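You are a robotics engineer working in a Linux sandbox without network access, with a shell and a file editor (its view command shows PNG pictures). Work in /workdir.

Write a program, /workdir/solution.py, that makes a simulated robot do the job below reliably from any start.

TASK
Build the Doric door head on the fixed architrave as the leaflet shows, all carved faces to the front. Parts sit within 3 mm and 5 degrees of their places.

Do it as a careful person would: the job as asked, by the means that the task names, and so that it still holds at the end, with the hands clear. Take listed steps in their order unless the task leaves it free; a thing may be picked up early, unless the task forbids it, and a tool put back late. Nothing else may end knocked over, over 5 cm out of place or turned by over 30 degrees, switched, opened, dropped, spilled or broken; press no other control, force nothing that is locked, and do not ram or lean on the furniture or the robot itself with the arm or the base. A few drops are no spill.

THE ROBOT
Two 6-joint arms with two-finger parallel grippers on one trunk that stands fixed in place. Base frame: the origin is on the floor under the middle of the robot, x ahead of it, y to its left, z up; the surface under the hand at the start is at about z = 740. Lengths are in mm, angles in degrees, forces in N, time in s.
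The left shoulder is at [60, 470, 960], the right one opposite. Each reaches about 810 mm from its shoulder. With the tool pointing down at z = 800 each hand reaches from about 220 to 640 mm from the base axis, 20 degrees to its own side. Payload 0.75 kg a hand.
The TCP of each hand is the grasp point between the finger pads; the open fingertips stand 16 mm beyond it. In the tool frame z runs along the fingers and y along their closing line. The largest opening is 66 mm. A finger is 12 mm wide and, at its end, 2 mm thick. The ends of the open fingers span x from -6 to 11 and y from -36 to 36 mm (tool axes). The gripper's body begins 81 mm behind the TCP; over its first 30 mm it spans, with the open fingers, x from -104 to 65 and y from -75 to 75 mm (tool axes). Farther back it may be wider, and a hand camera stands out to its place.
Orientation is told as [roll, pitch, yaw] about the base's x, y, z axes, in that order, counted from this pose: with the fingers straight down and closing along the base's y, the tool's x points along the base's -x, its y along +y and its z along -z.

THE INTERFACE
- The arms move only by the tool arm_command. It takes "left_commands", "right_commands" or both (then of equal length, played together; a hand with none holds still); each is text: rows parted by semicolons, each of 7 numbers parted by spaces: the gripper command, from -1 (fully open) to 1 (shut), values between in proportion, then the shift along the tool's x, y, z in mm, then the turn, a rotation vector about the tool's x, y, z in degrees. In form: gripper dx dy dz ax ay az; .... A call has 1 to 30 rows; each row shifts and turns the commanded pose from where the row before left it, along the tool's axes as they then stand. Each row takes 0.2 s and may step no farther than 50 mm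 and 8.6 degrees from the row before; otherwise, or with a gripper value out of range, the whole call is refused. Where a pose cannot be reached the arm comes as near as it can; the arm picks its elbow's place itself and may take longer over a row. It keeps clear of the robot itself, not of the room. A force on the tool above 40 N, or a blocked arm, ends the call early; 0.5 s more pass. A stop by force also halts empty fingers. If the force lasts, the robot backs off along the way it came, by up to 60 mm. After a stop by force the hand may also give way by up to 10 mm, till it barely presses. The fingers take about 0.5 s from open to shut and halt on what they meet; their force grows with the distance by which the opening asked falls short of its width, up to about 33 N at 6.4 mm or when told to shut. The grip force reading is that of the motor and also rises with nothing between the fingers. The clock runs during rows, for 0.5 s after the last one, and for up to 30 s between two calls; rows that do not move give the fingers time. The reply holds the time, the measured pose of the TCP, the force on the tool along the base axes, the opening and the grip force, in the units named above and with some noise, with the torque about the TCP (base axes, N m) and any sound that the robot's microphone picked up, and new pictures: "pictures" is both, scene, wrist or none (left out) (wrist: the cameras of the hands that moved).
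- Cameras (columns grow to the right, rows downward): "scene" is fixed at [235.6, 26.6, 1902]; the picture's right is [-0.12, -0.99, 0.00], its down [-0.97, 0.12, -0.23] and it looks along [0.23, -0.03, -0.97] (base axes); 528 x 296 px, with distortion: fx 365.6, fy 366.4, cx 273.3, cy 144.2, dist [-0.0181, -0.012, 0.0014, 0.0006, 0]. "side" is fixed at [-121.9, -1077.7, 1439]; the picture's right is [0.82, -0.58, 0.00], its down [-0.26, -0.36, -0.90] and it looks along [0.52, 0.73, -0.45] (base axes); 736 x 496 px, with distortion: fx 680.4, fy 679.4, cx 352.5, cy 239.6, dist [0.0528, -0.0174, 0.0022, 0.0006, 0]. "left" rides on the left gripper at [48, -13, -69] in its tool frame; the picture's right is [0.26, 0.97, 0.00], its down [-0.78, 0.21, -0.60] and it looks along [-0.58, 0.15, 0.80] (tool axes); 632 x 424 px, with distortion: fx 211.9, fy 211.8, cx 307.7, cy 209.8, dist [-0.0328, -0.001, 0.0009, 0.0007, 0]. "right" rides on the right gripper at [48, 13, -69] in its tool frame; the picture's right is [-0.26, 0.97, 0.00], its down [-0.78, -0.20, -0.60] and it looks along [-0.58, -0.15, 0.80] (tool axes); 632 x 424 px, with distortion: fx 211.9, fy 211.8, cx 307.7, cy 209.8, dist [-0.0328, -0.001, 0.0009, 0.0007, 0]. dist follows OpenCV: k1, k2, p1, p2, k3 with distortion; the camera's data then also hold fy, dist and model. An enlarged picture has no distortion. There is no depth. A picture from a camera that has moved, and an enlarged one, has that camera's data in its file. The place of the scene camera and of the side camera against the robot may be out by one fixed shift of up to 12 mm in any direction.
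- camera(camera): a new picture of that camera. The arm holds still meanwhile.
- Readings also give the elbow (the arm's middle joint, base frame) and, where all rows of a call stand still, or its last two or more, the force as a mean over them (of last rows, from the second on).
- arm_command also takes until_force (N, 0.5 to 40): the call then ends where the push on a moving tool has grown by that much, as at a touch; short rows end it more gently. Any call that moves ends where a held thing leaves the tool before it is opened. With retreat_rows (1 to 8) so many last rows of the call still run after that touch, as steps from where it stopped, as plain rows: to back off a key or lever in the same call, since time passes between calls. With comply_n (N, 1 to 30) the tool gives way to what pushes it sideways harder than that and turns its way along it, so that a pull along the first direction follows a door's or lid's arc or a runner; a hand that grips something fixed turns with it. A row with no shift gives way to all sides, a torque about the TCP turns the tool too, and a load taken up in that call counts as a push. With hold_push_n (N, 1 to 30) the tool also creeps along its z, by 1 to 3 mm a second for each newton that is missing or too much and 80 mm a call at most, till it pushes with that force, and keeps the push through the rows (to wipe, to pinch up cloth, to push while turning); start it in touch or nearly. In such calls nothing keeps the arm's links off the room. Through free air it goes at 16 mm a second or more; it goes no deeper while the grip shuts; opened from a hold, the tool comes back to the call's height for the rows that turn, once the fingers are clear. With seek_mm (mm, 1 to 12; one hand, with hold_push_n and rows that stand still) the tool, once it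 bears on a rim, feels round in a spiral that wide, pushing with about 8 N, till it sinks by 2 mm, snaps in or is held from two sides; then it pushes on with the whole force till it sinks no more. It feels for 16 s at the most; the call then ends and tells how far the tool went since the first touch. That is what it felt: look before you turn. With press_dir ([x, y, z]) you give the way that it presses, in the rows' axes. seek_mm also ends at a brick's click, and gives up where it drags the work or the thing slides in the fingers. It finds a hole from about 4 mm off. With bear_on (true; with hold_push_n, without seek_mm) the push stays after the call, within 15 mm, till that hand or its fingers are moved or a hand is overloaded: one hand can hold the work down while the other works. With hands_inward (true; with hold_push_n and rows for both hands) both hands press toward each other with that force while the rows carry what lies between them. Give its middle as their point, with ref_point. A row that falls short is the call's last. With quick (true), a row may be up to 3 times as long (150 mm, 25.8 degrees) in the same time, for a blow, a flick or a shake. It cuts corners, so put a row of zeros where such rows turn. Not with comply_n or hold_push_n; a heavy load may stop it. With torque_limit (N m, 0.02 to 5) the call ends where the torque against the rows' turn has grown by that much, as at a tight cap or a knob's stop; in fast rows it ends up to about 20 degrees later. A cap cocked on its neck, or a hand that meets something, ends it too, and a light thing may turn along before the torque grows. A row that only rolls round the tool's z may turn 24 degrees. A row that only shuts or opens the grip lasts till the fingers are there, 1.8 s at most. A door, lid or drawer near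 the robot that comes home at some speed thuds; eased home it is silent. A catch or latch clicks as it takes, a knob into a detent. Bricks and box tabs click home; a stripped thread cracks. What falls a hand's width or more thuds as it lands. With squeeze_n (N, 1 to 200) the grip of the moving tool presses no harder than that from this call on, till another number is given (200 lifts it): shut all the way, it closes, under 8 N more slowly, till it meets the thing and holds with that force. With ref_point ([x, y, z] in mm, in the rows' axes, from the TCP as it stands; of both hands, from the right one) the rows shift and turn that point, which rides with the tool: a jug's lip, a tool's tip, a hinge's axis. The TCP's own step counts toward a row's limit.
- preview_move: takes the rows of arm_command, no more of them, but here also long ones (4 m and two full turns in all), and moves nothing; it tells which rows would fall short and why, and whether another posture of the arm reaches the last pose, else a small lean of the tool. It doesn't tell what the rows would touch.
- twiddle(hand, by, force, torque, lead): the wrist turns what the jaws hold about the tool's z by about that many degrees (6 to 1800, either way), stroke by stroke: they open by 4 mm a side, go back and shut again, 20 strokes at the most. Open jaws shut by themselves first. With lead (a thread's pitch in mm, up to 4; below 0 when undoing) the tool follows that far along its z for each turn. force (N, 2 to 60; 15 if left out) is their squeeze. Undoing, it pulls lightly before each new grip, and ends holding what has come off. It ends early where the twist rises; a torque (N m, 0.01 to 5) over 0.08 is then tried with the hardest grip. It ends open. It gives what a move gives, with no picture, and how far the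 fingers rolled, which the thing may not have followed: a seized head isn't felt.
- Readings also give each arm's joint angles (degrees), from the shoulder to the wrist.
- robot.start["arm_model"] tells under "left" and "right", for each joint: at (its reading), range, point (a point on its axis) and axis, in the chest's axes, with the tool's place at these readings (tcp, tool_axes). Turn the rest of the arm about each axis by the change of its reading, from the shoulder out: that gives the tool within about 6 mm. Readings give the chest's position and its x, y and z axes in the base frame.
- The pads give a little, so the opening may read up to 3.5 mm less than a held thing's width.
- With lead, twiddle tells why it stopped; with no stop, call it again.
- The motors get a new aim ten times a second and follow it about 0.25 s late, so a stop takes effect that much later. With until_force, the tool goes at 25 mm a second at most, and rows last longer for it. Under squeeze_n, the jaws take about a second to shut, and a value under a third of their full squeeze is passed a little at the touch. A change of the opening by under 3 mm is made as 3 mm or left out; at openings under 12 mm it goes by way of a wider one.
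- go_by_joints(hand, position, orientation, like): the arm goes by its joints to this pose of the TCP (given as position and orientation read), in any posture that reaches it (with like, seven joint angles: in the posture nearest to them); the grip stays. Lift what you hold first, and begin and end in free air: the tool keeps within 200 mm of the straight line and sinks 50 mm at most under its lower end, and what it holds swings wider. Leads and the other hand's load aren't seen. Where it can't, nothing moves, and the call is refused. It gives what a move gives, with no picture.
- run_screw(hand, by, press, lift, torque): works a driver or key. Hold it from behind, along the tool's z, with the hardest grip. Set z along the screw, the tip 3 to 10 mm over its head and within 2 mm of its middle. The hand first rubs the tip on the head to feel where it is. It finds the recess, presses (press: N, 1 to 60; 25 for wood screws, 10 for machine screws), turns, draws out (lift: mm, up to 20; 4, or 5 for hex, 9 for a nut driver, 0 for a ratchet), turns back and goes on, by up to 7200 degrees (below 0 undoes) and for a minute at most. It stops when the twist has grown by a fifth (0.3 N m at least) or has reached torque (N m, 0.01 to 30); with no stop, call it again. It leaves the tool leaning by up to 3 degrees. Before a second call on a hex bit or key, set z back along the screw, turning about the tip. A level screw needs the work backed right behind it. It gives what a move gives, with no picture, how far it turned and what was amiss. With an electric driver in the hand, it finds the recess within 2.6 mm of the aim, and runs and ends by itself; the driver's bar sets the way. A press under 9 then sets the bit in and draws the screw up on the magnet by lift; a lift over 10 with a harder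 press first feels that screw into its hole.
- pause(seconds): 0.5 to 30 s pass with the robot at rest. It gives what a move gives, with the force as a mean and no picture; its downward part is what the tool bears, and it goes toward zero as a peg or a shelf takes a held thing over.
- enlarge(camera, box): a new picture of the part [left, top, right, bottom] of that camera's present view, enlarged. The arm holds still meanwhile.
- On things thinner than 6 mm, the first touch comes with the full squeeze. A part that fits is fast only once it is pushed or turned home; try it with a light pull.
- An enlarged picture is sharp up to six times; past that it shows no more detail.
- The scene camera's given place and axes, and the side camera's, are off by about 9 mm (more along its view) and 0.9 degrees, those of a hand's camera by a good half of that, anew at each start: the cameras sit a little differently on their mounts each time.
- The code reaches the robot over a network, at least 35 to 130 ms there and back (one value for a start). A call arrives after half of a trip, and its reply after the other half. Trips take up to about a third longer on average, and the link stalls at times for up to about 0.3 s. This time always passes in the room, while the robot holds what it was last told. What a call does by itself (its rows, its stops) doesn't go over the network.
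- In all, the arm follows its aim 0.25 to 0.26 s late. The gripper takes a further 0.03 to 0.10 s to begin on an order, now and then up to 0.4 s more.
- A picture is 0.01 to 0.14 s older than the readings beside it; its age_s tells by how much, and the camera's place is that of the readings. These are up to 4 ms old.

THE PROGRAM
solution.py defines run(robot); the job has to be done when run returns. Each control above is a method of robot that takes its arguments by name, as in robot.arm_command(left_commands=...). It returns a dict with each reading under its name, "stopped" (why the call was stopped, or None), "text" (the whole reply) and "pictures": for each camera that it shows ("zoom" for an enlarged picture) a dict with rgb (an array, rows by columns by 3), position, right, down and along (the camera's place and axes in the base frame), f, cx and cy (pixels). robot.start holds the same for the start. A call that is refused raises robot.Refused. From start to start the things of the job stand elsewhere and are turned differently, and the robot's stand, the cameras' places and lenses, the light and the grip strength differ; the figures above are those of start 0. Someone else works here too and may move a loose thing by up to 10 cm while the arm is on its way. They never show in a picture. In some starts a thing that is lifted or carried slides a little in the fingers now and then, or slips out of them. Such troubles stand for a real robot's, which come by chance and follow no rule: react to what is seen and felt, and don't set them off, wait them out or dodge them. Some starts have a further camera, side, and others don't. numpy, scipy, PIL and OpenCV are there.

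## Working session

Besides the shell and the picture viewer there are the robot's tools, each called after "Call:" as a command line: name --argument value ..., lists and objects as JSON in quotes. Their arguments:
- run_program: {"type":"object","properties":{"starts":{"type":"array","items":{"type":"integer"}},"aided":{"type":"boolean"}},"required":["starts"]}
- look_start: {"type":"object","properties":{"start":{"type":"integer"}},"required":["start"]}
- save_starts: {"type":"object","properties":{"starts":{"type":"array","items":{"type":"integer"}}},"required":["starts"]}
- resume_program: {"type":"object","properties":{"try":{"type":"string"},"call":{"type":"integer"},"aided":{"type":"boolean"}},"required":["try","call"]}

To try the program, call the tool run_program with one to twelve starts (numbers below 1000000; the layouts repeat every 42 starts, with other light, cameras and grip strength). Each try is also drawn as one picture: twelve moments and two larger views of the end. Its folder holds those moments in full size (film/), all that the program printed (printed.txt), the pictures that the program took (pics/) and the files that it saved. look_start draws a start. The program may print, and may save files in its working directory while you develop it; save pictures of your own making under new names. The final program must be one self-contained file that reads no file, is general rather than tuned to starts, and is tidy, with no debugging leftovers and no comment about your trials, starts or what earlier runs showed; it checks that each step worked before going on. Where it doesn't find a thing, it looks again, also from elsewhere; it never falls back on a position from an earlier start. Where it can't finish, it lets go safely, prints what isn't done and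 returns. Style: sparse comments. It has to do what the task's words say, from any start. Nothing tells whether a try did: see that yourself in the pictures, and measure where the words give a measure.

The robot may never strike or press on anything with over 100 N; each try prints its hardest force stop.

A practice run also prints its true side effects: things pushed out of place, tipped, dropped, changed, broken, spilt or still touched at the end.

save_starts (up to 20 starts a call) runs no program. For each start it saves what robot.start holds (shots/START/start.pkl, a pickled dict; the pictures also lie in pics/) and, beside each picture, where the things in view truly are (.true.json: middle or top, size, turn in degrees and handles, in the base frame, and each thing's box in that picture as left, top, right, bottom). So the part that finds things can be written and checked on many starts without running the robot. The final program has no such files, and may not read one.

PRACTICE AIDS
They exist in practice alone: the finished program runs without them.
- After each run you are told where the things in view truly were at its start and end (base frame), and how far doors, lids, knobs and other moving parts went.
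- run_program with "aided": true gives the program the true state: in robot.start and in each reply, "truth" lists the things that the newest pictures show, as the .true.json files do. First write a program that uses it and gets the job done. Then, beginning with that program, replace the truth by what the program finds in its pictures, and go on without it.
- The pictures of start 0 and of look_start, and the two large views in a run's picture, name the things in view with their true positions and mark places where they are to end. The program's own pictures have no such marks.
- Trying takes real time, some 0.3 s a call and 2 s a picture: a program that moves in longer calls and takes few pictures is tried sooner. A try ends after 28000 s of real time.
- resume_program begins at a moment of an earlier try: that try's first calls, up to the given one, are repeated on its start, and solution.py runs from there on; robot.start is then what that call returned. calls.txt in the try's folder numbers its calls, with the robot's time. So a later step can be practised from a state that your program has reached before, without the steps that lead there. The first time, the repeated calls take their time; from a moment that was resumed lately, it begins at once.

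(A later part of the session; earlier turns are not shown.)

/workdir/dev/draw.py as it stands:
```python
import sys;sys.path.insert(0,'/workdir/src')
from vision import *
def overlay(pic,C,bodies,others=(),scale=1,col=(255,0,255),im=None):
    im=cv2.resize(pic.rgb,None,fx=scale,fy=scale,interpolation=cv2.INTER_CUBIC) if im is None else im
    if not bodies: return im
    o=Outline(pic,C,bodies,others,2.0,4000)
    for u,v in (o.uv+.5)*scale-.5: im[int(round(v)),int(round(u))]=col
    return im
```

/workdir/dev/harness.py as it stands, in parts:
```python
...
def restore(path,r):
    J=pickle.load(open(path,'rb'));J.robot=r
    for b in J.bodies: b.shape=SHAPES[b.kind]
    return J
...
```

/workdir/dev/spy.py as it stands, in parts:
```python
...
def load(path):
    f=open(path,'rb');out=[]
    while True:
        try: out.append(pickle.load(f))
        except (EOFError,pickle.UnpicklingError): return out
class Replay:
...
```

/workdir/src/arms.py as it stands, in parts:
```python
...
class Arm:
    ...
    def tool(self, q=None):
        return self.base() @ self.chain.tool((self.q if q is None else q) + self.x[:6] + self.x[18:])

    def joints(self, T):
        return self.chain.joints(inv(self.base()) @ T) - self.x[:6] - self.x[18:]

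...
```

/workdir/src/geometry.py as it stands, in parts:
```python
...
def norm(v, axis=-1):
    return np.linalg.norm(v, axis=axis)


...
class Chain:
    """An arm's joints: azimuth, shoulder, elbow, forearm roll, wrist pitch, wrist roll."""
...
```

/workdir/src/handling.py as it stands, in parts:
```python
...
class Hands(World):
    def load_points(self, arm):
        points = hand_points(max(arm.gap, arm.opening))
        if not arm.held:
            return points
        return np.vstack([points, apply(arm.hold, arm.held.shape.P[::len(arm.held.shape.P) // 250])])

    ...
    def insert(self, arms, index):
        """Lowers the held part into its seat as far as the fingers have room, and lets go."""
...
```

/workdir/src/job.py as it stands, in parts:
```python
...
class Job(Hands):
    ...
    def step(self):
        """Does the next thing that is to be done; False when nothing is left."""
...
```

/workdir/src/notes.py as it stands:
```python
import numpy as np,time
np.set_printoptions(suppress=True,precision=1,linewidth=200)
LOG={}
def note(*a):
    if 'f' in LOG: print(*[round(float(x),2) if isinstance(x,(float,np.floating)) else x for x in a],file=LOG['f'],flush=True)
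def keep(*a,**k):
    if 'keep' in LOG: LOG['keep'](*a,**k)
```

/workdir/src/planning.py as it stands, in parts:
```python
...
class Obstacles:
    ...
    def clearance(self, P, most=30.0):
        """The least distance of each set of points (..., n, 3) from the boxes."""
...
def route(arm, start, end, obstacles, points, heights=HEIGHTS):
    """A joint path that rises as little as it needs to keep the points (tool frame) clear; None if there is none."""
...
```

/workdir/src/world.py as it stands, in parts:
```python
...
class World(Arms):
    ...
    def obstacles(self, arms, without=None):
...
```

```bash
cd /workdir; cat src/handling.py dev/harness.py dev/brief.sh dev/seen.py dev/sub.py
```

```text
from world import *


# ---------------------------------------------------------------- moving, picking and placing

class Hands(World):
    def load_points(self, arm):
        points = hand_points(max(arm.gap, arm.opening))
        if not arm.held:
            return points
        return np.vstack([points, apply(arm.hold, arm.held.shape.P[::len(arm.held.shape.P) // 250])])

    def travel(self, arm, goal, team=()):
        for other in self.both:
            if other is not arm and other not in team and not other.parked:
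                self.park(other)
        self.take_aim(arm)
        obstacles, points, end = self.obstacles([arm, *team]), self.load_points(arm), arm.joints(goal)
        via = np.r_[-40 * arm.side, 5, 90, 0, 70, (arm.q[5] + end[5]) / 2]
        for stations in ([arm.q, end], [arm.q, via, end]):
            legs = [route(arm, a, b, obstacles, points) for a, b in zip(stations, stations[1:])]
            if all(legs):
                arm.parked = False
                return self.follow({arm: sum(legs, [])}, 2)
        raise Setback('there is no way for the %s hand' % arm.name)

    def park(self, arm):
        self.travel(arm, arm.tool(vec(-90 * arm.side, -20, 135, 0, 65, 0)), team=self.both)
        arm.parked = True

    def rise(self, arms, by):
        n = int(by / 10) + 1
        self.follow({arm: [arm.joints(lifted(arm, arm.tool(), by * (i + 1) / n)) for i in range(n)] for arm in arms}, 2)

    def calibrate(self, arm):
        """Looks at the architrave from the postures that are still the least certain."""
        marks = apply(self.frame.T, self.frame.shape.P[::100])
        lens = Picture(self.robot.start['pictures'][arm.name])
        views = []
        for (x, y), (lean, tilt), roll in product(((440, 230), (520, 150), (400, 80), (470, 330)),
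                                                  ((0, 5), (0, 40), (-45, 35), (45, 35)), range(0, 360, 40)):
            heading = np.arctan2(y * arm.side - arm.chain.shoulder[1], x - arm.chain.shoulder[0]) / RAD
            T = pose(rz(heading + lean) @ ry(-tilt) @ rz(roll - lean) @ DOWN, (x, y * arm.side, 915))
            q, Q = arm.joints(T), apply(inv(T @ arm.lens), marks)
            in_view = (lens.inside(lens.project(Q), 40) & (Q[:, 2] > 50)).mean()
            if arm.chain.allows(q, -12) and apply(T, PALM)[:, 2].min() > 880 and in_view > 0.45:
                views.append(q)
        good = 0
        for _ in range(12):
            doubts = [np.linalg.slogdet(arm.expect(q)[1])[1] for q in views]
            q = views.pop(int(np.argmax(doubts) if good else np.argmin([norm(v[3:] - (0, 70, 0)) for v in views])))
            self.travel(arm, arm.tool(q))
            good += self.look(arm)
            if good == 6:
                return note('calib', arm.x[:18])  #R return
        raise Setback('the %s hand cannot find its bearings' % arm.name)

    def watch(self, arm, spot, rank=0):
        """Brings a hand's camera in front of a spot and looks at it over the fingers."""
        obstacles, views = self.obstacles([arm]), []
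        for heading, dip, distance in product(range(-60, 61, 20), (5, 15, 25, 35, 50, 70), (170, 230)):
            R = rz(heading) @ ry(dip - 78) @ DOWN
            T = pose(R, spot - distance * (rz(heading) @ ry(dip))[:, 0] - R @ arm.lens[:3, 3])
            P = apply(T, hand_points(arm.OPEN))
            if arm.chain.allows(arm.joints(T), -8) and min(obstacles.clearance(P), P[:, 2].min() - TABLE_Z) > 25:
                views.append((abs(heading) / 2 + dip + distance / 6, T))
        views.sort(key=lambda v: v[0])
        if not views:
            raise Setback('the %s hand has no view' % arm.name)
        self.travel(arm, views[7 * rank % len(views)][1])

    def lose(self, body, why):
        self.bodies.remove(body)
        raise Setback(why % body.kind)

    def overlap(self, body, tool):
        """How far the fingers reach below the top of a body."""
        near = apply(body.T, body.shape.P[::7])
        near = near[norm(near - tool[:3, 3]) < 70]
        return near[:, 2].max(initial=TABLE_Z) - apply(tool, FINGER)[:, 2].min()

    def pick(self, body, grasps, chosen):
        """Takes a part by a grasp for each hand; False if a close look shows it turned otherwise than planned for."""
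        arms, goals, planned = list(chosen), {}, body.T
        note('PICK', body.kind, body.middle, [(a.name[0], g, grasps.width[g], apply(grasps.T[g], PAD), (body.T @ grasps.taking[g])[:3, 2]) for a, g in chosen.items()])  #D
        flat = np.abs(body.T[2, :3]).max() > 0.999 and not body.perched
        for arm, g in chosen.items():
            goal = body.T @ grasps.taking[g]
            arm.opening = grasps.opening[g]
            self.travel(arm, lifted(arm, goal, max(self.overlap(body, goal) + 20, 40)), team=list(goals))
            self.look(arm, skip=body)
            if self.inspect(body, spread((4, 4, 0.5), (0.4, 0.4, 4)) if flat else spread(4, 6)) < 0.27:
                self.lose(body, 'the %s is not where it was')
            if apart(planned, body.T)[1] > 12:
                return False
            goals[arm] = body.T @ grasps.taking[g]
        play = min(grasps.opening[g] - grasps.width[g] for g in chosen.values()) / 2
        slack = (2, min(0.35 * play, 1.5), 1.8)
        if play < 4.5:
            above = {arm: raised(T, self.overlap(body, T) + 5) for arm, T in goals.items()}
            self.glide(above)
            self.settle(above, (3, slack[1], 3), 1.0)
        self.glide(goals, 8)
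        if self.settle(goals, slack, 1.2, tries=3) > 3:
            raise Setback('the hand does not get to the %s' % body.kind)
        tools = {arm: arm.tool() for arm in arms}
        self.grip({arm: 0 for arm in arms})
        note('  gaps', [a.gap for a in arms])  #D
        if any(not -5 < arm.gap - grasps.width[g] < 4 for arm, g in chosen.items()):
            self.grip({arm: grasps.opening[g] for arm, g in chosen.items()})
            raise Setback('the %s was missed' % body.kind)
        for arm, g in chosen.items():
            miss = inv(tools[arm]) @ goals[arm]
            arm.held, arm.release = body, grasps.opening[g]
            arm.hold = pose(ry(rotvec(miss[:3, :3])[1]), miss[:3, 3] * (1, 0, 1)) @ inv(grasps.T[g])
        body.seat = None
        self.lift_clear(arms)
        return True

    def lift_clear(self, arms):
        body, obstacles = arms[0].held, self.obstacles(arms)
        P = apply(body.T, body.shape.P[::9])
        self.rise(arms, next((h for h in range(30, 90, 10) if obstacles.clearance(P + (h - 8) * UP) > 4), 90))

    def check_hold(self, arm, focus=None):
        """Looks, and measures anew how the part sits in the fingers."""
        self.look(arm, focus)
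        body, R = arm.held, np.kron(np.eye(2), arm.tool()[:3, :3])
        held, pad = body.T, apply(arm.tool(), PAD)
        lever = np.eye(6)
        lever[:3, 3:] = np.cross(np.eye(3), body.middle - pad).T * RAD
        cov = lever @ R @ spread((2.5, 0.6, 2.5), (1.5, 4, 1.5)) @ R.T @ lever.T
        if self.inspect(body, cov) < 0.33:
            body.T = held
            slides = [R @ vec(x, 0, z, 0, turn, 0) for x, z, turn in product((-6, 0, 6), (-4, 0, 4, 8), (-20, -10, 0, 10, 20))]
            if self.inspect(body, 4 * cov, [nudge(held, d, pad) for d in slides]) < 0.25:
                body.T = held
                raise Setback('the %s is not seen in the hand' % body.kind)
        arm.hold = inv(arm.tool()) @ body.T

    def draw_in(self, arm):
        """Brings a small part low over the table to the near side of the work."""
        far = arm.held.middle[0] - self.frame.middle[0] + 70
        if far > 30 and arm.held.kind not in BOARDS and arm.held.middle[2] < TABLE_Z + 100:
            for aside in (0, 50, 100):
                end = arm.joints(at(-far, aside * arm.side) @ arm.tool())
                path = arm.chain.allows(end) and route(arm, arm.q, end, self.obstacles([arm]), self.load_points(arm), HEIGHTS[:3])
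                if path:
                    return self.follow({arm: path})

    def carry(self, arms, T):
        if len(arms) == 1:
            self.draw_in(arms[0])
            return self.travel(arms[0], lifted(arms[0], T @ inv(arms[0].hold), 4))
        paths = shared_route(arms, raised(T, 4), self.obstacles(arms))
        if not paths:
            raise Setback('there is no way for the %s' % arms[0].held.kind)
        self.follow(paths, 2)

    def let_go(self, arms):
        body = arms[0].held
        for arm in arms:
            arm.held, arm.bias, arm.heading = None, np.zeros(6), np.zeros(6)
        self.send({arm: [arm.q + arm.sag(arm.q)] for arm in arms}, 0)
        self.grip({arm: arm.release for arm in arms})
        self.rise(arms, max(max(self.overlap(body, arm.tool()) for arm in arms), 0) + 14)

    def put_down(self, arms, T):
        body = arms[0].held
        note('PUT', body.kind, T[:3, 3], rotvec(T[:3, :3]))  #D
        self.carry(arms, raised(T, 22))
        for arm in arms:
            self.check_hold(arm)
        for height, step in ((6, 12), (-3, 3)):
            self.glide({arm: raised(T, height) @ inv(arm.hold) for arm in arms}, step)
        T = laid(body.shape, T[:3, :3], np.r_[body.middle[:2], TABLE_Z])
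        self.let_go(arms)
        body.T = T
        self.look(arms[0], skip=body)
        if self.inspect(body, spread((4, 4, 0.5), (0.4, 0.4, 4))) < 0.27:
            self.lose(body, 'the %s did not stay where it was put')

    def insert(self, arms, index):
        """Lowers the held part into its seat as far as the fingers have room, and lets go."""
        body = arms[0].held
        entry = ENTRY[body.kind]
        # each hand steers the point of the underside that is nearest to it
        spots = {arm: vec(np.clip(apply(inv(arm.hold), PAD)[0], -160, 160) * (len(arms) > 1), 0, 0) for arm in arms}

        def goals(height):
            return {arm: raised(self.seat_pose(body.kind, index), height) @ inv(arm.hold) for arm in arms}

        def points():
            return {arm: apply(arm.hold, spots[arm]) for arm in arms}

        def errors():
            return {arm: offset(T, arm.tool(), apply(arm.tool(), points()[arm])) for arm, T in goals(0).items()}

        def measure():
            for arm in arms:
                P = body.shape.P[(body.shape.P[:, 2] < 23) & (np.abs(body.shape.P[:, 0] - spots[arm][0]) < 70)]
                over = raised(self.seat_pose(body.kind, index), entry - 12)
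                self.check_hold(arm, np.vstack([apply(arm.tool() @ arm.hold, P), apply(over, P)]))

        def feel():
            """Presses lightly and steers while the part bears on the rim."""
            for push in (None, 1, 1, 1.5, 1.5, 1.5, 0):
                paths = {}
                for arm, e in errors().items():
                    note('   feel', arm.name[0], e + (0, 0, entry, 0, 0, 0))  #D
                    if -e[2] > entry - 2.5:
                        e[:3] = *(e[:2] * (1 if push is None else 1.5)), e[2] + entry - 4 if push is None else -push
                        change = arm.correction(e, apply(arm.tool(), points()[arm]), np.diag(1 / vec(0.2, 0.2, 0.6, 0.5, 0.5, 0.5)))
                        paths[arm] = [arm.q + change / 2, arm.q + change]
                if not paths or push == 0:
                    return not paths
                self.follow(paths)

        def rub(radius):
            ring = [at(*(rz(45 * k)[:2, 0] * radius * min(k, 16 - k, 3) / 3), -1) for k in range(1, 17)]
            self.follow({arm: [arm.joints(D @ arm.tool()) for D in ring] for arm in arms}, learn=0)
            note('   rub', [e + (0, 0, entry, 0, 0, 0) for e in errors().values()])  #D
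            return all(-e[2] < entry - 2.5 for e in errors().values())

        def is_in():
            measure()
            note('   in', [e + (0, 0, entry, 0, 0, 0) for e in errors().values()])  #D
            return all(norm(e[:2]) < 2.2 and -e[2] < entry - 1.2 and norm(e[3:]) < 4.5 for e in errors().values())

        def lowest():
            seat, obstacles = self.seat_pose(body.kind, index), self.obstacles(arms)
            for stop, least in product(STOPS.get(body.kind, (0,)), (1.1 if body.kind == 'panel' else -0.5,)):
                if all(np.isfinite(held_as(arm).costs(arm, body.moved(raised(seat, stop + 3 * (stop == 0))), obstacles, least=least)[0]) for arm in arms):
                    return stop
            raise Setback('the %s cannot be seated as it is held' % body.kind)

        measure()
        for attempt in range(4):
            stop = lowest()
            note('INSERT', body.kind, index, stop)  #D
            self.glide(goals(entry + 5), 6)
            self.settle(goals(entry + 5), (1, 1, 3), 1.0, np.eye(3), points(), 2)
            measure()
            self.settle(goals(entry + 4), (0.5, 0.5, 2.5), 0.7, np.eye(3), points(), 3)
            if (feel() or rub(2 + 0.7 * attempt)) and is_in():
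                break
            for arm in arms:
                arm.bias = np.zeros(6)
            self.rise(arms, 8)
        else:
            raise Setback('the %s does not go in' % body.kind)
        for extra in (3, 6, 10, 14):
            self.glide(goals(stop - extra + 3 * (stop > 0)), 5, learn=0)
            note('   down', list(errors().values()))  #D
            if all(-e[2] < stop + (3 if stop else 1.2) for e in errors().values()):
                break
            if extra > 3:
                rub(1.5)
        self.let_go(arms)
        misses = []
        for arm in arms:
            self.look(arm, skip=body)
            misses.append(self.miss(body, index, spots[arm]))
        if max(misses) > 1:
            misses = []
            for arm in arms:
                spot = apply(self.seat_pose(body.kind, index), spots[arm] + body.shape.middle)
                self.watch(arm, spot)
                self.look(arm, spot + lattice((0,), (-60, 60), (-50, 70)), body)
                misses.append(self.miss(body, index, spots[arm]))
        if np.isinf(min(misses)):
            self.lose(body, 'the %s is not seen in its seat')
        if max(misses) > 1:
            raise Setback('the %s is not seated' % body.kind)
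        body.seat = index
import sys,os,time,traceback;sys.path.insert(0,'/workdir/dev')
from spy import *
import notes
from job import *
from draw import overlay
def start(robot,spy=True):
    r=Spy(robot) if spy else robot;notes.LOG['f']=open('log.txt','w');n=[0];f=open('seen.pkl','wb')
    def keep(tag,pics,C,bodies,extra=None):
        if tag=='survey': cv2.imwrite('survey%d.jpg'%r.n,overlay(pics,C,bodies)[...,::-1]);return
        d=dict(tag=tag,n=r.n,k=len(pics),C=C,bodies=[(b.kind,b.T.copy(),b.seat) for b in bodies])
        if tag=='look': d.update(arm=extra.name,tool=extra.tool(),gap=extra.gap,q=extra.q,x=extra.x,held=bodies.index(extra.held) if extra.held else None);notes.note('   #',r.n)
        pickle.dump(d,f);f.flush()
    notes.LOG['keep']=keep
    return r
def save(J,r,base=0):
    J.robot=None;s=J.__dict__.pop('sight',None);J.__dict__.pop('view_fit',None);pickle.dump(J,open('state%d.pkl'%(r.n+base),'wb'));J.robot=r;J.sight=s;note('SAVED',r.n+base,'t',r.t,'real',r.real,'cpu',time.process_time())
def restore(path,r):
    J=pickle.load(open(path,'rb'));J.robot=r
    for b in J.bodies: b.shape=SHAPES[b.kind]
    return J
def drive(robot,state=None,limit=6,until=None):
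    r=start(robot);base=int(state.split('state')[-1][:-4]) if state else 0;fails=0
    try:
        if state: J=restore('/workdir/runs/'+state,r)
        else:
            J=Job(r)
            for arm in J.both: J.take_aim(arm)
            for arm in J.both: J.park(arm)
            J.first_survey()
            for arm in J.both: J.calibrate(arm)
        trouble=False
        while fails<limit:
            try:
                if trouble: J.clear_hands();J.survey();trouble=False
                save(J,r,base)
                if until and until(J): break
                if not J.step(): J.audit();J.clear_hands();note('DONE');break
            except Setback as e:
                note('SETBACK',r.n+base,e);fails+=1;trouble=True
        save(J,r,base)
    except Exception: note(traceback.format_exc())
#!/bin/bash
# one line per move
python - "$@" <<'P'
import sys,re
for d in sys.argv[1:]:
    print('==',d);cur=''
    for l in open('/workdir/runs/%s/log.txt'%d):
        w=l.split()
        if not w: continue
        if w[0]=='SAVED': print(cur) if cur else 0;cur='%s t%d'%(w[1],float(w[3]))
        elif w[0]=='PICK': m=re.findall(r"\('(.)', np.int64\((\d+)\), np.float64\(([\d.]+)\)",l);cur+=' '+w[1]+' '+','.join('%s%s/%d'%(a,b,float(c)) for a,b,c in m)
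        elif w[0]=='PUT': cur+=' PUT'
        elif w[0]=='INSERT': cur+=' INS%s/%d '%(w[2],float(w[3]))
        elif w[0] in('settle','feel','rub','down'): cur+=w[0][0] if 'INS' in cur else ''
        elif w[0]=='MISS': cur+=' [%s%s %s %s]'%(w[1][0],w[2],w[3],re.sub(r'\s+',' ',l[l.index('[')+1:l.index(']')].strip()))
        elif w[0] in('SETBACK','MOVED','DONE','Traceback','NOTE') or 'Error' in w[0]: cur+='\n     !! '+l.strip()[:170]
        elif w[0]=='found' and cur: cur+='\n     '+l.strip()
    print(cur)
P
import sys;sys.path.insert(0,'/workdir/dev')
from harness import *
from show import show
def records(d):
    "looks of a run with their pictures"
    L=load('/workdir/runs/%s/calls.pkl'%d);out=[]
    for s in load('/workdir/runs/%s/seen.pkl'%d):
        s['data']=[list(L[i][2]['pictures'].values())[0] for i in range(s['n']-s['k']+1,s['n']+1)];out.append(s)
    return out
def picture(d,calls,scale=1,cols=3,draw=True,which=-1):
    R=records(d);ims=[];lab=[]
    for n in calls:
        rs=[s for s in R if s['n']==n]
        if not rs: continue
        lk=rs[0];B=[Body(k,T) for k,T,_ in lk['bodies']];p=Picture(lk['data'][which]);oth=fingers(lk['tool'],lk['gap'])
        im=overlay(p,lk['C'],B if draw else [],oth,scale,(0,255,255))
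        if len(rs)>1 and draw: im=overlay(p,lk['C'],[Body(k,T) for k,T,_ in rs[-1]['bodies']],oth,scale,(255,0,255),im)
        ims.append(im);lab.append(n)
    show(ims,cols=cols,labels=lab)
if __name__=='__main__': picture(sys.argv[1],eval(sys.argv[2]),*map(eval,sys.argv[3:]))
def sub(path,*pairs):
    path='/workdir/src/'+path;s=open(path).read()
    for a,b in pairs:
        assert s.count(a)==1,(path,a,s.count(a));s=s.replace(a,b)
    open(path,'w').write(s)
def between(path,a,b,new):
    path='/workdir/src/'+path;s=open(path).read();i=s.index(a);j=s.index(b,i) if b else len(s)
    open(path,'w').write(s[:i]+new+s[j:])
```

```bash
cd /workdir; bash dev/brief.sh 020_start3 | sed -E 's/s{3,}/S/g; s/f{3,}/F/g; s/ t[0-9]+ / /' | cut -c1-220 | sed -n 8,22p; grep -n "SETBACK" runs/020_start3/log.txt | head; awk '/PICK band/{c++} c==1' runs/020_start3/log.txt | head -30 | cut -c1-220; cat dev/spy.py
```

```text
199 panel r239/33 INS1/28 SFd [p1 0.54 -0.2 -0.9 0.8 -0.4 0.1 0.2]
231 panel r535/33 INS2/20 Sffd [p2 0.48 -0. -1.4 1.1 -0.8 0.1 0.7]
255 panel r89/33 PUT
271 panel l76/33 INS0/20 Sffd [p0 0.39 0.2 1.4 1.1 0.7 -0.2 -0.4]
296 band l158/42 PUT
     !! SETBACK 304 a move was stopped: stopped in row 4 (left hand): the force on the tool passed its limit at 40 N (the readings are from after the stop); the commanded pose is PUT
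     !! SETBACK 307 a move was stopped: stopped in row 4 (left hand): the force on the tool passed its limit at 40 N (the readings are from after the stop); the commanded pose is PUT
335 band l174/42 PUT
350 band l12/42,r187/42 INS0/0 SFd [b0 0.66 -0.3 -0.4 0. -0.2 0.1 0.] [b0 0.55 0.7 0.3 1.1 -0. -0.3 0.1]
390 dentil r33/28 INS7/0 SFr INS7/0 SFr INS7/0 SFd [d7 0.39 -2.6 0.5 4.6 0.5 -3.6 -0.5] [d7 0.37 0.2 0.1 0.3 0.6 -3.2 -0.]
451 dentil r33/28 INS6/0 SFd [d6 0.46 0.4 -0.1 -0.8 0.3 -1.9 -0.]
476 dentil l33/28 INS1/0 SFd [d1 0.46 -0.3 -0.4 0.2 -0.3 -2.5 0.2]
505 dentil r35/28 INS5/0 SFrd [d5 0.39 0.4 -0.1 -0.9 -0.2 -1.5 0.6]
534 dentil r39/28 INS4/0 SFd [d4 0.4 -0.4 -0.4 0.7 -0.6 -3.1 0.2]
561 dentil l39/28 INS2/0 ssFr INS2/0 SFd [d2 0.4 -0.8 0. 1.2 -0.1 -3.6 -0.4]
437:SETBACK 304 a move was stopped: stopped in row 4 (left hand): the force on the tool passed its limit at 40 N (the readings are from after the stop); the commanded pose is now the measured one
439:SETBACK 307 a move was stopped: stopped in row 4 (left hand): the force on the tool passed its limit at 40 N (the readings are from after the stop); the commanded pose is now the measured one
859:SETBACK 603 there is no way for the left hand
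870:SETBACK 624 the dentil is not where it was
1142:SETBACK 821 the corona is not seated
1257:SETBACK 894 a move was stopped: stopped in row 3 (left hand): the arm was blocked; the commanded pose is now the measured one
1258:SETBACK 895 there is no place for the corona
1259:SETBACK 896 there is no place for the corona
1260:SETBACK 897 there is no place for the corona
1261:SETBACK 898 there is no place for the corona
PICK band [698.9 210.5 762. ] [('l', np.int64(158), np.float64(42.0), array([ 0.,  0., 26.]), array([ 0.6, -0.2, -0.8]))]
  look l blur 1.22 score 0.59 220 [-0.1 -0.1 -0.8  0.   0.  -0. ] []
   # 299
  refit band 0.7 199 [-0.   0.4 -0.1 -0.  -0.  -0.1]
   settle l [ 1.4  0.   0.1  0.  -0.2  0.3] 0.55
  gaps [41.6]
  look l blur 0.79 score 0.57 184 [ 0.1 -0.1 -0.1  0.  -0.  -0. ] []
   # 303
  refit band 0.6 175 [ 0.7  0.5 -0.3 -0.8 -0.4 -0. ]
PUT band [270.  -25.6 740. ] [  0.    0.  -89.4]
SETBACK 304 a move was stopped: stopped in row 4 (left hand): the force on the tool passed its limit at 40 N (the readings are from after the stop); the commanded pose is now the measured one
PUT band [430. 260. 740.] [0. 0. 0.]
SETBACK 307 a move was stopped: stopped in row 4 (left hand): the force on the tool passed its limit at 40 N (the readings are from after the stop); the commanded pose is now the measured one
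PUT band [430. 260. 740.] [0. 0. 0.]
  look l blur 1.0 score 0.43 432 [ 0.3 -0.5 -0.1 -0.2  0.   0. ] []
   # 311
  refit band 0.22 194 [ 2.3 -0.9 -0.1  0.4 -1.8 -2. ]
  refit band 0.54 196 [ 0.8 -0.7  1.8 -0.8 -8.  -0.3]
  look l blur 0.88 score 0.49 585 [ 0.2 -0.1  0.1  0.  -0.   0. ] []
   # 317
  refit band 0.74 223 [-0.2  0.2 -0.1 -0.  -0.1  0.1]
  still corona 0.7 0.06 0.07
  still band 0.69 0.1 0.08
  still crown 0.38 0.12 0.1
  still dentil 0.36 0.05 0.14
  still dentil 0.32 0.11 0.24
  still dentil 0.34 0.04 0.35
  still dentil 0.31 0.07 0.02
  still dentil 0.32 0.06 0.01
  still dentil 0.34 0.17 0.01
import sys,pickle,time;sys.path.insert(0,'/workdir/src');sys.path.insert(0,'/workdir/dev')
import numpy as np
np.set_printoptions(suppress=True,precision=2,linewidth=200)
class Spy:
    "records every call and reply"
    def __init__(s,robot,name='calls.pkl'):
        s.r=robot;s.start=robot.start;s.Refused=robot.Refused;s.f=open(name,'wb');s.n=0;s.t=0;s.real=0;pickle.dump(('start',{},robot.start),s.f)
    def __getattr__(s,k):
        def call(**a):
            t=time.time();r=getattr(s.r,k)(**a);s.real+=time.time()-t;s.n+=1;s.t=r.get('t',s.t);s.last=r;pickle.dump((k,a,r),s.f);s.f.flush();return r
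        return call
def load(path):
    f=open(path,'rb');out=[]
    while True:
        try: out.append(pickle.load(f))
        except (EOFError,pickle.UnpicklingError): return out
class Replay:
    class Refused(Exception): pass
    def __init__(s,path): s.L=load(path);s.start=s.L[0][2];s.n=0;s.t=0;s.real=0
    def seek(s,k):
        while s.L[s.n+1][0]!=k: s.n+=1
    def __getattr__(s,k):
        def call(**a):
            s.n+=1;assert s.L[s.n][0]==k,(s.n,k,s.L[s.n][0]);return s.L[s.n][2]
        return call
```

```bash
cd /workdir; cat > /tmp/a.py <<'E'
import sys;sys.path.insert(0,'/workdir/dev')
from harness import *
L=load('/workdir/runs/020_start3/calls.pkl')
for n in range(297,309):
    k,a,r=L[n]
    print(n,k,r.get('t'),r.get('left_position'),r.get('left_orientation'),r.get('left_wrist_force'),r.get('left_moment'),r.get('left_joint angles'))
    if n in (304,307): print(a['left_commands'].replace(';','\n')[:700]); print(r['text'][:600])
E
python /tmp/a.py
```

```text
297 camera None None None None None None
298 arm_command 488.1 [712.2, 217.9, 814.7] [-1.2, -39.4, -12.5] [3.4, -2.0, 2.8] [0.02, 0.22, 0.04] [22.6, 59.2, 0.0, 48.9, -9.5, 33.1, 15.7]
299 camera None None None None None None
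300 arm_command 490.2 [710.2, 219.1, 772.0] [-0.7, -39.2, -13.4] [-9.1, 3.8, 3.4] [0.01, 0.22, 0.04] [22.5, 63.2, 0.0, 49.4, -10.5, 28.9, 16.3]
301 arm_command 491.6 [710.7, 219.2, 772.0] [-0.6, -39.4, -13.3] [-3.0, 0.5, 3.6] [0.16, 0.35, 0.05] [22.6, 63.2, 0.0, 49.4, -11.1, 28.8, 17.0]
302 arm_command 493.3 [708.7, 220.4, 789.0] [-0.4, -38.4, -13.4] [13.7, -5.2, -8.6] [-0.06, -0.18, -0.03] [22.6, 61.3, 0.0, 49.5, -10.2, 31.6, 15.9]
303 camera None None None None None None
304 arm_command 494.9 [701.0, 223.3, 790.2] [0.0, -35.3, -13.3] [2.6, -0.2, -0.9] [0.02, 0.12, 0.01] [22.6, 60.6, 0.0, 49.3, -9.2, 35.6, 15.1]
1.0000 -10.2892 -0.3872 -12.9728 0.0643 -0.0345 -0.0362
1.0000 -20.7151 -0.7328 -21.5907 0.0996 -0.6307 -0.0546
1.0000 -22.7488 -5.7467 -30.1170 0.3922 0.0096 0.4246
1.0000 -19.0247 -13.0504 -31.9340 1.1637 0.0256 1.3406
1.0000 -5.4788 -20.3457 -23.5657 1.8007 0.6728 2.2306
1.0000 -0.9388 -24.9992 -17.3714 2.2729 0.0403 2.6782
1.0000 6.3985 -26.8290 -7.4939 2.4729 -0.1955 2.8819
1.0000 8.4060 -26.7941 -5.2370 2.4664 0.0370 2.8981
1.0000 7.7031 -26.8318 -5.2187 2.4863 0.0318 2.9230
1.0000 6.9443 -26.8792 -5.1932 2.5210 0.0333 2.9630
1.0000 6.2630 -26.8667 -5.1165 2.5472 0.0289 2.9960
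1.0000 5.5991 -26.8269 -5.0125 2.5761 0.0243 3.0327
1.0000 4.9600 -26.7595 -4.8823 2.6077 0.0198 3.0733
1.0000
t: 494.9
left_position: [701.0, 223.3, 790.2]
left_orientation: [0.0, -35.3, -13.3]
left_wrist_force: [2.6, -0.2, -0.9]
left_moment: [0.02, 0.12, 0.01]
left_finger_gap: 41.6
left_gripper_force: 33.0
left_joint angles: [22.6, 60.6, 0.0, 49.3, -9.2, 35.6, 15.1]
left_elbow: [327.7, 358.2, 1054.9]
right_position: [59.1, -247.6, 937.7]
right_orientation: [0.3, 0.0, 89.6]
right_wrist_force: [0.2, 1.9, 0.6]
right_moment: [-0.09, 0.0, 0.02]
right_finger_gap: 45.1
right_gripper_force: 0.1
right_joint angles: [89.9, -20.8, 0.0, 135.2, 0.3, 65.6, 0.1]
right_elbow: [60.2, -521.0, 1261.9]
left joints allow
305 arm_command 496.7 [698.5, 224.1, 805.5] [0.0, -34.6, -13.4] [8.3, -4.1, -7.9] [-0.05, -0.2, -0.03] [22.6, 58.8, 0.0, 49.6, -8.5, 37.7, 14.3]
306 go_by_joints 497.6 [698.1, 224.4, 805.7] [0.0, -34.4, -13.4] [4.2, -1.2, -2.5] [0.03, 0.13, 0.02] [22.6, 58.8, 0.0, 49.6, -8.5, 38.0, 14.3]
307 arm_command 498.9 [680.5, 230.2, 791.3] [0.6, -29.2, -13.6] [-10.6, 3.8, -0.8] [-0.03, -0.16, -0.02] [22.7, 58.4, 0.0, 51.2, -7.6, 41.8, 13.5]
1.0000 -17.7756 -0.7409 -21.2914 0.2537 -0.8011 -0.1205
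1.0000 -11.9345 -1.7105 -19.6345 0.0641 -0.0164 0.0628
1.0000 -0.4232 1.7046 -27.1816 -0.8291 0.1108 -0.6190
1.0000 15.3685 1.2961 -15.0124 -0.8866 -0.3457 -1.1125
1.0000 20.9535 1.2290 -13.1296 -0.9992 -0.3853 -1.2351
1.0000 23.6380 0.9381 -16.9904 -1.1040 -0.4342 -1.3672
1.0000 23.6062 0.6017 -18.0454 -1.0642 -0.4236 -1.3096
1.0000 21.9366 0.6364 -16.7696 -0.9141 -0.3759 -1.1324
1.0000 21.5048 1.0274 -15.9805 -0.8253 -0.3464 -1.0253
1.0000 21.9812 1.7738 -15.7192 -0.7688 -0.3320 -0.9642
1.0000 22.6933 3.4370 -12.5378 -0.9298 -0.2631 -0.8556
1.0000 20.4485 1.5787 -1.6973 -0.2078 -0.2585 -0.5492
1.0000 28.1594 3.7654 12.9223 -1.0733 1.1
t: 498.9
left_position: [680.5, 230.2, 791.3]
left_orientation: [0.6, -29.2, -13.6]
left_wrist_force: [-10.6, 3.8, -0.8]
left_moment: [-0.03, -0.16, -0.02]
left_finger_gap: 41.6
left_gripper_force: 33.0
left_joint angles: [22.7, 58.4, 0.0, 51.2, -7.6, 41.8, 13.5]
left_elbow: [324.9, 360.0, 1066.0]
right_position: [59.1, -247.7, 937.6]
right_orientation: [0.3, 0.0, 89.6]
right_wrist_force: [0.1, 1.5, 0.9]
right_moment: [-0.12, -0.01, 0.01]
right_finger_gap: 45.1
right_gripper_force: 0.1
right_joint angles: [90.0, -20.8, 0.0, 135.2, 0.3, 65.6, 0.1]
right_elbow: [60.2, -521.0, 1261.9]
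left joints
308 arm_command 500.7 [678.8, 230.6, 808.3] [0.7, -28.3, -13.2] [2.6, -2.2, -9.5] [-0.11, -0.19, -0.03] [22.7, 56.9, 0.0, 50.5, -7.2, 45.0, 13.4]
```

```bash
cd /workdir; cat dev/offline.py; grep -n "SETBACK" runs/020_start*/log.txt | cut -c1-150; ls runs/020_start0 | head -60 | tr '\n' ' '; du -sh runs; df -h . | tail -1
```

```text
import sys;sys.path.insert(0,'/workdir/dev')
from harness import *
import json
class R0: start=pickle.load(open('/workdir/shots/0/start.pkl','rb'))
def world(fx,fy,upto=None,d='010_start0'):
    J=Job(R0);J.bodies=[Body(k,T) for k,T in pickle.load(open('/workdir/runs/%s/bodies.pkl'%d,'rb'))];J.frame=J.parts('architrave')[0]
    if fx: J.frame.T=pose(rz(-90),(fx,fy,740))
    for k in COUNTS:
        if k==upto: break
        for i,b in enumerate(J.parts(k)): b.T=J.seat_pose(k,i);b.seat=i
    return J
runs/020_start0/log.txt:143:SETBACK 97 a move was stopped: stopped in row 6 (right hand): the held thing left the tool; the commanded pose is now the 
runs/020_start0/log.txt:175:SETBACK 124 there is no way for the right hand
runs/020_start0/log.txt:876:SETBACK 623 the dentil is not seen in its seat
runs/020_start0/log.txt:995:SETBACK 721 there is no way for the left hand
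runs/020_start0/log.txt:1051:SETBACK 781 a dentil is missing
runs/020_start0/log.txt:1055:SETBACK 801 a dentil is missing
runs/020_start0/log.txt:1059:SETBACK 818 a dentil is missing
runs/020_start0/log.txt:1063:SETBACK 835 a dentil is missing
runs/020_start0/log.txt:1067:SETBACK 852 a dentil is missing
runs/020_start0/log.txt:1071:SETBACK 869 a dentil is missing
runs/020_start2/log.txt:416:SETBACK 282 there is no way for the left hand
runs/020_start2/log.txt:781:SETBACK 520 there is no way for the right hand
runs/020_start2/log.txt:841:SETBACK 574 there is no way for the right hand
runs/020_start2/log.txt:843:SETBACK 575 there is no way for the right hand
runs/020_start2/log.txt:845:SETBACK 576 there is no way for the right hand
runs/020_start2/log.txt:847:SETBACK 577 there is no way for the right hand
runs/020_start2/log.txt:973:SETBACK 681 there is no way for the right hand
runs/020_start2/log.txt:980:SETBACK 698 there is no way for the right hand
runs/020_start2/log.txt:1065:SETBACK 768 a move was stopped: stopped in row 6 (left hand): the held thing left the tool; the commanded pose is now the
runs/020_start2/log.txt:1275:SETBACK 883 the corona does not go in
runs/020_start3/log.txt:437:SETBACK 304 a move was stopped: stopped in row 4 (left hand): the force on the tool passed its limit at 40 N (the readings
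runs/020_start3/log.txt:439:SETBACK 307 a move was stopped: stopped in row 4 (left hand): the force on the tool passed its limit at 40 N (the readings
runs/020_start3/log.txt:859:SETBACK 603 there is no way for the left hand
runs/020_start3/log.txt:870:SETBACK 624 the dentil is not where it was
runs/020_start3/log.txt:1142:SETBACK 821 the corona is not seated
runs/020_start3/log.txt:1257:SETBACK 894 a move was stopped: stopped in row 3 (left hand): the arm was blocked; the commanded pose is now the measured
runs/020_start3/log.txt:1258:SETBACK 895 there is no place for the corona
runs/020_start3/log.txt:1259:SETBACK 896 there is no place for the corona
runs/020_start3/log.txt:1260:SETBACK 897 there is no place for the corona
runs/020_start3/log.txt:1261:SETBACK 898 there is no place for the corona
runs/020_start4/log.txt:416:SETBACK 289 a move was stopped: stopped in row 5 (left hand): the force on the tool passed its limit at 40 N (the readings
runs/020_start4/log.txt:418:SETBACK 292 a move was stopped: stopped in row 4 (left hand): the force on the tool passed its limit at 40 N (the readings
runs/020_start4/log.txt:860:SETBACK 606 there is no way for the left hand
runs/020_start4/log.txt:923:SETBACK 666 there is no way for the left hand
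runs/020_start4/log.txt:1021:SETBACK 757 the dentil does not go in
runs/020_start4/log.txt:1215:SETBACK 896 the corona is not seated
runs/020_start4/log.txt:1410:SETBACK 1003 the corona does not go in
runs/020_start4/log.txt:1411:SETBACK 1004 there is no place for the corona
runs/020_start4/log.txt:1412:SETBACK 1005 there is no place for the corona
runs/020_start4/log.txt:1413:SETBACK 1006 there is no place for the corona
runs/020_start5/log.txt:718:SETBACK 493 the dentil is not seen in its seat
runs/020_start5/log.txt:881:SETBACK 616 the dentil is not seen in its seat
runs/020_start5/log.txt:896:SETBACK 638 there is no way for the left hand
runs/020_start5/log.txt:944:SETBACK 683 the dentil is not seen in the hand
runs/020_start5/log.txt:993:SETBACK 730 the dentil is not seen in the hand
runs/020_start5/log.txt:1002:SETBACK 739 the dentil did not stay where it was put
runs/020_start5/log.txt:1092:SETBACK 819 the dentil does not go in
runs/020_start5/log.txt:1141:SETBACK 870 the dentil cannot be seated as it is held
runs/020_start5/log.txt:1142:SETBACK 871 there is no place for the dentil
runs/020_start5/log.txt:1143:SETBACK 872 there is no place for the dentil
runs/020_start6/log.txt:431:SETBACK 303 a move was stopped: stopped in row 5 (left hand): the force on the tool passed its limit at 40 N (the readings
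runs/020_start6/log.txt:433:SETBACK 306 a move was stopped: stopped in row 4 (left hand): the force on the tool passed its limit at 40 N (the readings
runs/020_start6/log.txt:880:SETBACK 620 the dentil is not seen in its seat
runs/020_start6/log.txt:891:SETBACK 639 the dentil is not where it was
runs/020_start6/log.txt:901:SETBACK 658 the dentil is not where it was
runs/020_start6/log.txt:911:SETBACK 677 the dentil is not where it was
runs/020_start6/log.txt:921:SETBACK 696 the dentil is not where it was
runs/020_start6/log.txt:931:SETBACK 715 the dentil is not where it was
runs/020_start6/log.txt:941:SETBACK 734 the dentil is not where it was
runs/020_start6/log.txt:951:SETBACK 753 the dentil is not where it was
calls.pkl calls.txt film film.png log.txt pics printed.txt seen.pkl solution.py state117.pkl state152.pkl state184.pkl state211.pkl state228.pkl state260.pkl state294.pkl state319.pkl state339.pkl state367.pkl state383.pkl state425.pkl state497.pkl state50.pkl state522.pkl state549.pkl state576.pkl state642.pkl state66.pkl state666.pkl state714.pkl state749.pkl state780.pkl state800.pkl state817.pkl state834.pkl state851.pkl state868.pkl state869.pkl state89.pkl survey117.jpg survey152.jpg survey20.jpg survey642.jpg survey749.jpg survey800.jpg survey817.jpg survey834.jpg survey851.jpg survey868.jpg 3.3G	runs
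/dev/vda        252G  5.0G   77G   7% /
```

```bash
cd /workdir; cat > dev/replay.py <<'E'
import sys;sys.path.insert(0,'/workdir/dev')
from harness import *
import glob
def replay(d,call,verbose=False,cache={}):
    "job restored at the last state before a call, with a robot that replays"
    n=max(k for k in (int(p.split('state')[-1][:-4]) for p in glob.glob('/workdir/runs/%s/state*.pkl'%d)) if k<call)
    if d not in cache: cache.clear();cache[d]=Replay('/workdir/runs/%s/calls.pkl'%d)
    r=cache[d];r.n=n
    if verbose: notes.LOG['f']=sys.stdout
    return restore('/workdir/runs/%s/state%d.pkl'%(d,n),r),r
E
cat > /tmp/a.py <<'E'
from replay import *
import handling,planning
def timed2(arms, tools, P, obstacles, top_step=44):
    q = np.array([arm.joints(T) for arm, T in zip(arms, tools)])
    jumps = np.abs(np.diff(q, axis=1)).max((0, 2))
    room = np.minimum(obstacles.clearance(P), P[..., 2].min(1) - TABLE_Z)
    gone = [norm(P - P[i]).mean(1) for i in (0, -1)]
    need=np.minimum(20, np.minimum(room[0] + 0.15 * gone[0], room[-1] + 0.15 * gone[1]) - 2)
    over=np.maximum(Chain.LOW-q[0,4:-4],q[0,4:-4]-Chain.HIGH).max(0)
    print('    jump %.0f'%jumps.max(),'over',over.round(),'short %.1f at %d'%((need-room).max(),(need-room).argmax()),'room0 %.1f %.1f'%(room[0],room[-1]))
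orig=handling.Hands.travel
def travel(self,arm,goal,team=()):
    try: return orig(self,arm,goal,team)
    except Setback as e:
        if 'no way' in str(e):
            print('  q',arm.q,'->',arm.joints(goal),arm.held and arm.held.kind,'tool',arm.tool()[:3,3],arm.tool()[:3,2],'->',goal[:3,3],goal[:3,2])
            t=planning.timed;planning.timed=timed2
            route(arm,arm.q,arm.joints(goal),self.obstacles([arm]),self.load_points(arm),(0,50,100,200));planning.timed=t
        raise
handling.Hands.travel=travel
for d,c in (('0',124),('0',721),('2',282),('2',520),('2',574),('3',603),('4',606),('4',666),('5',638)):
    J,r=replay('020_start'+d,c);print(d,c,r.n)
    try: J.step()
    except Exception as e: print('  ',r.n,repr(e))
E
PYTHONPATH=dev python /tmp/a.py 2>&1 | cut -c1-250
```

```text
Traceback (most recent call last):
  File "/tmp/a.py", line 1, in <module>
    from replay import *
  File "/workdir/dev/replay.py", line 2, in <module>
    from harness import *
  File "/workdir/dev/harness.py", line 4, in <module>
    from job import *
  File "/workdir/src/job.py", line 1, in <module>
    from handling import *
  File "/workdir/src/handling.py", line 1, in <module>
    from world import *
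  File "/workdir/src/world.py", line 1, in <module>
    from planning import *
  File "/workdir/src/planning.py", line 1, in <module>
    from overhead import *
  File "/workdir/src/overhead.py", line 1, in <module>
    from arms import *
  File "/workdir/src/arms.py", line 1, in <module>
    from vision import *
  File "/workdir/src/vision.py", line 1, in <module>
    from shapes import *
  File "/workdir/src/shapes.py", line 1, in <module>
    from geometry import *
  File "/workdir/src/geometry.py", line 3, in <module>
    import cv2
ModuleNotFoundError: No module named 'cv2'
```

```bash
cd /workdir; echo $PYTHONPATH; PYTHONPATH=$PYTHONPATH:/workdir/dev python /tmp/a.py 2>&1 | cut -c1-250
```

```text
0 124 117
   124 AssertionError((124, 'arm_command', 'camera'))
0 721 714
   721 AssertionError((721, 'arm_command', 'camera'))
2 282 274
  q [-32.1  56.2  55.1  20.6  46.8 -41.7] -> [-64.4  49.6  67.2 -21.3  38.5  41. ] band tool [608.4 170.  793.6] [ 0.5  0.  -0.9] -> [ 269.2 -115.4  799.7] [ 0.  -0.5 -0.9]
    jump 5 over [ -51.  -10.  -31. -129.  -19. -123.] short 42.6 at 15 room0 13.0 26.0
    jump 4 over [ -51.  -11.  -31. -129.  -25. -124.] short 33.0 at 20 room0 13.0 26.0
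    jump 4 over [ -51.  -12.  -30. -130.  -27. -125.] short 30.9 at 19 room0 13.0 26.0
    jump 3 over [ -51.  -14.  -17. -131.  -30. -126.] short 1.2 at 3 room0 13.0 26.0
   282 Setback('there is no way for the left hand')
2 520 519
  q [33.6 33.9 66.  -8.9 69.8 33.8] -> [  8.7  31.9  97.9  10.8  31.3 -32.3] None tool [ 516.4 -193.1  929.4] [ 0.2  0.  -1. ] -> [ 543.6 -376.7  803.2] [ 0.3  0.2 -0.9]
    jump 3 over [ -81.  -32.  -42. -139.  -17. -131.] short 36.0 at 21 room0 14.8 7.4
    jump 3 over [ -81.  -33.  -38. -140.  -19. -131.] short 34.5 at 22 room0 14.8 7.4
    jump 3 over [ -81.  -33.  -29. -140.  -21. -132.] short 14.9 at 27 room0 14.8 7.4
    jump 6 over [ -81.  -32.  -17. -141.  -18. -132.] short 1.9 at 36 room0 14.8 7.4
   520 Setback('there is no way for the right hand')
2 574 566
  q [ 46.6  36.4 104.1 -92.4  22.3 115.3] -> [ 53.1  42.6  58.7 -43.5  55.8  68.8] dentil tool [ 474.  -142.3  794.2] [ 0.7  0.2 -0.7] -> [513.4 -44.2 939.1] [ 0.7  0.  -0.7]
    jump 4 over [-62. -23. -35. -58.  -8. -50.] short 34.4 at 23 room0 10.6 17.0
    jump 2 over [-62. -23. -35. -58.  -8. -50.] short 36.0 at 22 room0 10.6 17.0
    jump 4 over [-62. -24. -32. -62.  -8. -54.] short 29.0 at 16 room0 10.6 17.0
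    jump 3 over [-62. -24. -32. -62.  -8. -54.] short 28.9 at 15 room0 10.6 17.0
    jump 5 over [-62. -24. -25. -66.  -9. -58.] short 23.9 at 11 room0 10.6 17.0
    jump 4 over [-62. -24. -25. -66.  -9. -58.] short 24.3 at 11 room0 10.6 17.0
    jump 8 over [-62. -24. -17. -74.  -9. -67.] short 11.8 at 7 room0 10.6 17.0
    jump 8 over [-62. -24. -17. -74.  -9. -67.] short 11.8 at 7 room0 10.6 17.0
   574 Setback('there is no way for the right hand')
3 603 602
  q [-49.2  44.   54.4  30.1  61.3 -59.8] -> [ -55.7   48.6   82.7   72.4   53.5 -118.9] None tool [518.2  48.6 928.6] [ 0.6  0.  -0.8] -> [479.1  93.6 801.2] [ 0.8  0.2 -0.6]
    jump 3 over [-59. -17. -30. -78. -40. -46.] short 27.8 at 18 room0 10.3 17.7
    jump 3 over [-59. -19. -26. -79. -40. -48.] short 19.6 at 22 room0 10.3 17.7
    jump 3 over [-59. -21. -17. -80. -40. -49.] short 5.4 at 30 room0 10.3 17.7
    jump 5 over [-59. -23. -17. -82. -33. -53.] short 2.6 at 34 room0 10.3 17.7
   603 Setback('there is no way for the left hand')
4 606 598
   606 AssertionError((606, 'arm_command', 'camera'))
4 666 658
   666 AssertionError((666, 'arm_command', 'camera'))
5 638 631
   638 AssertionError((638, 'arm_command', 'camera'))
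```

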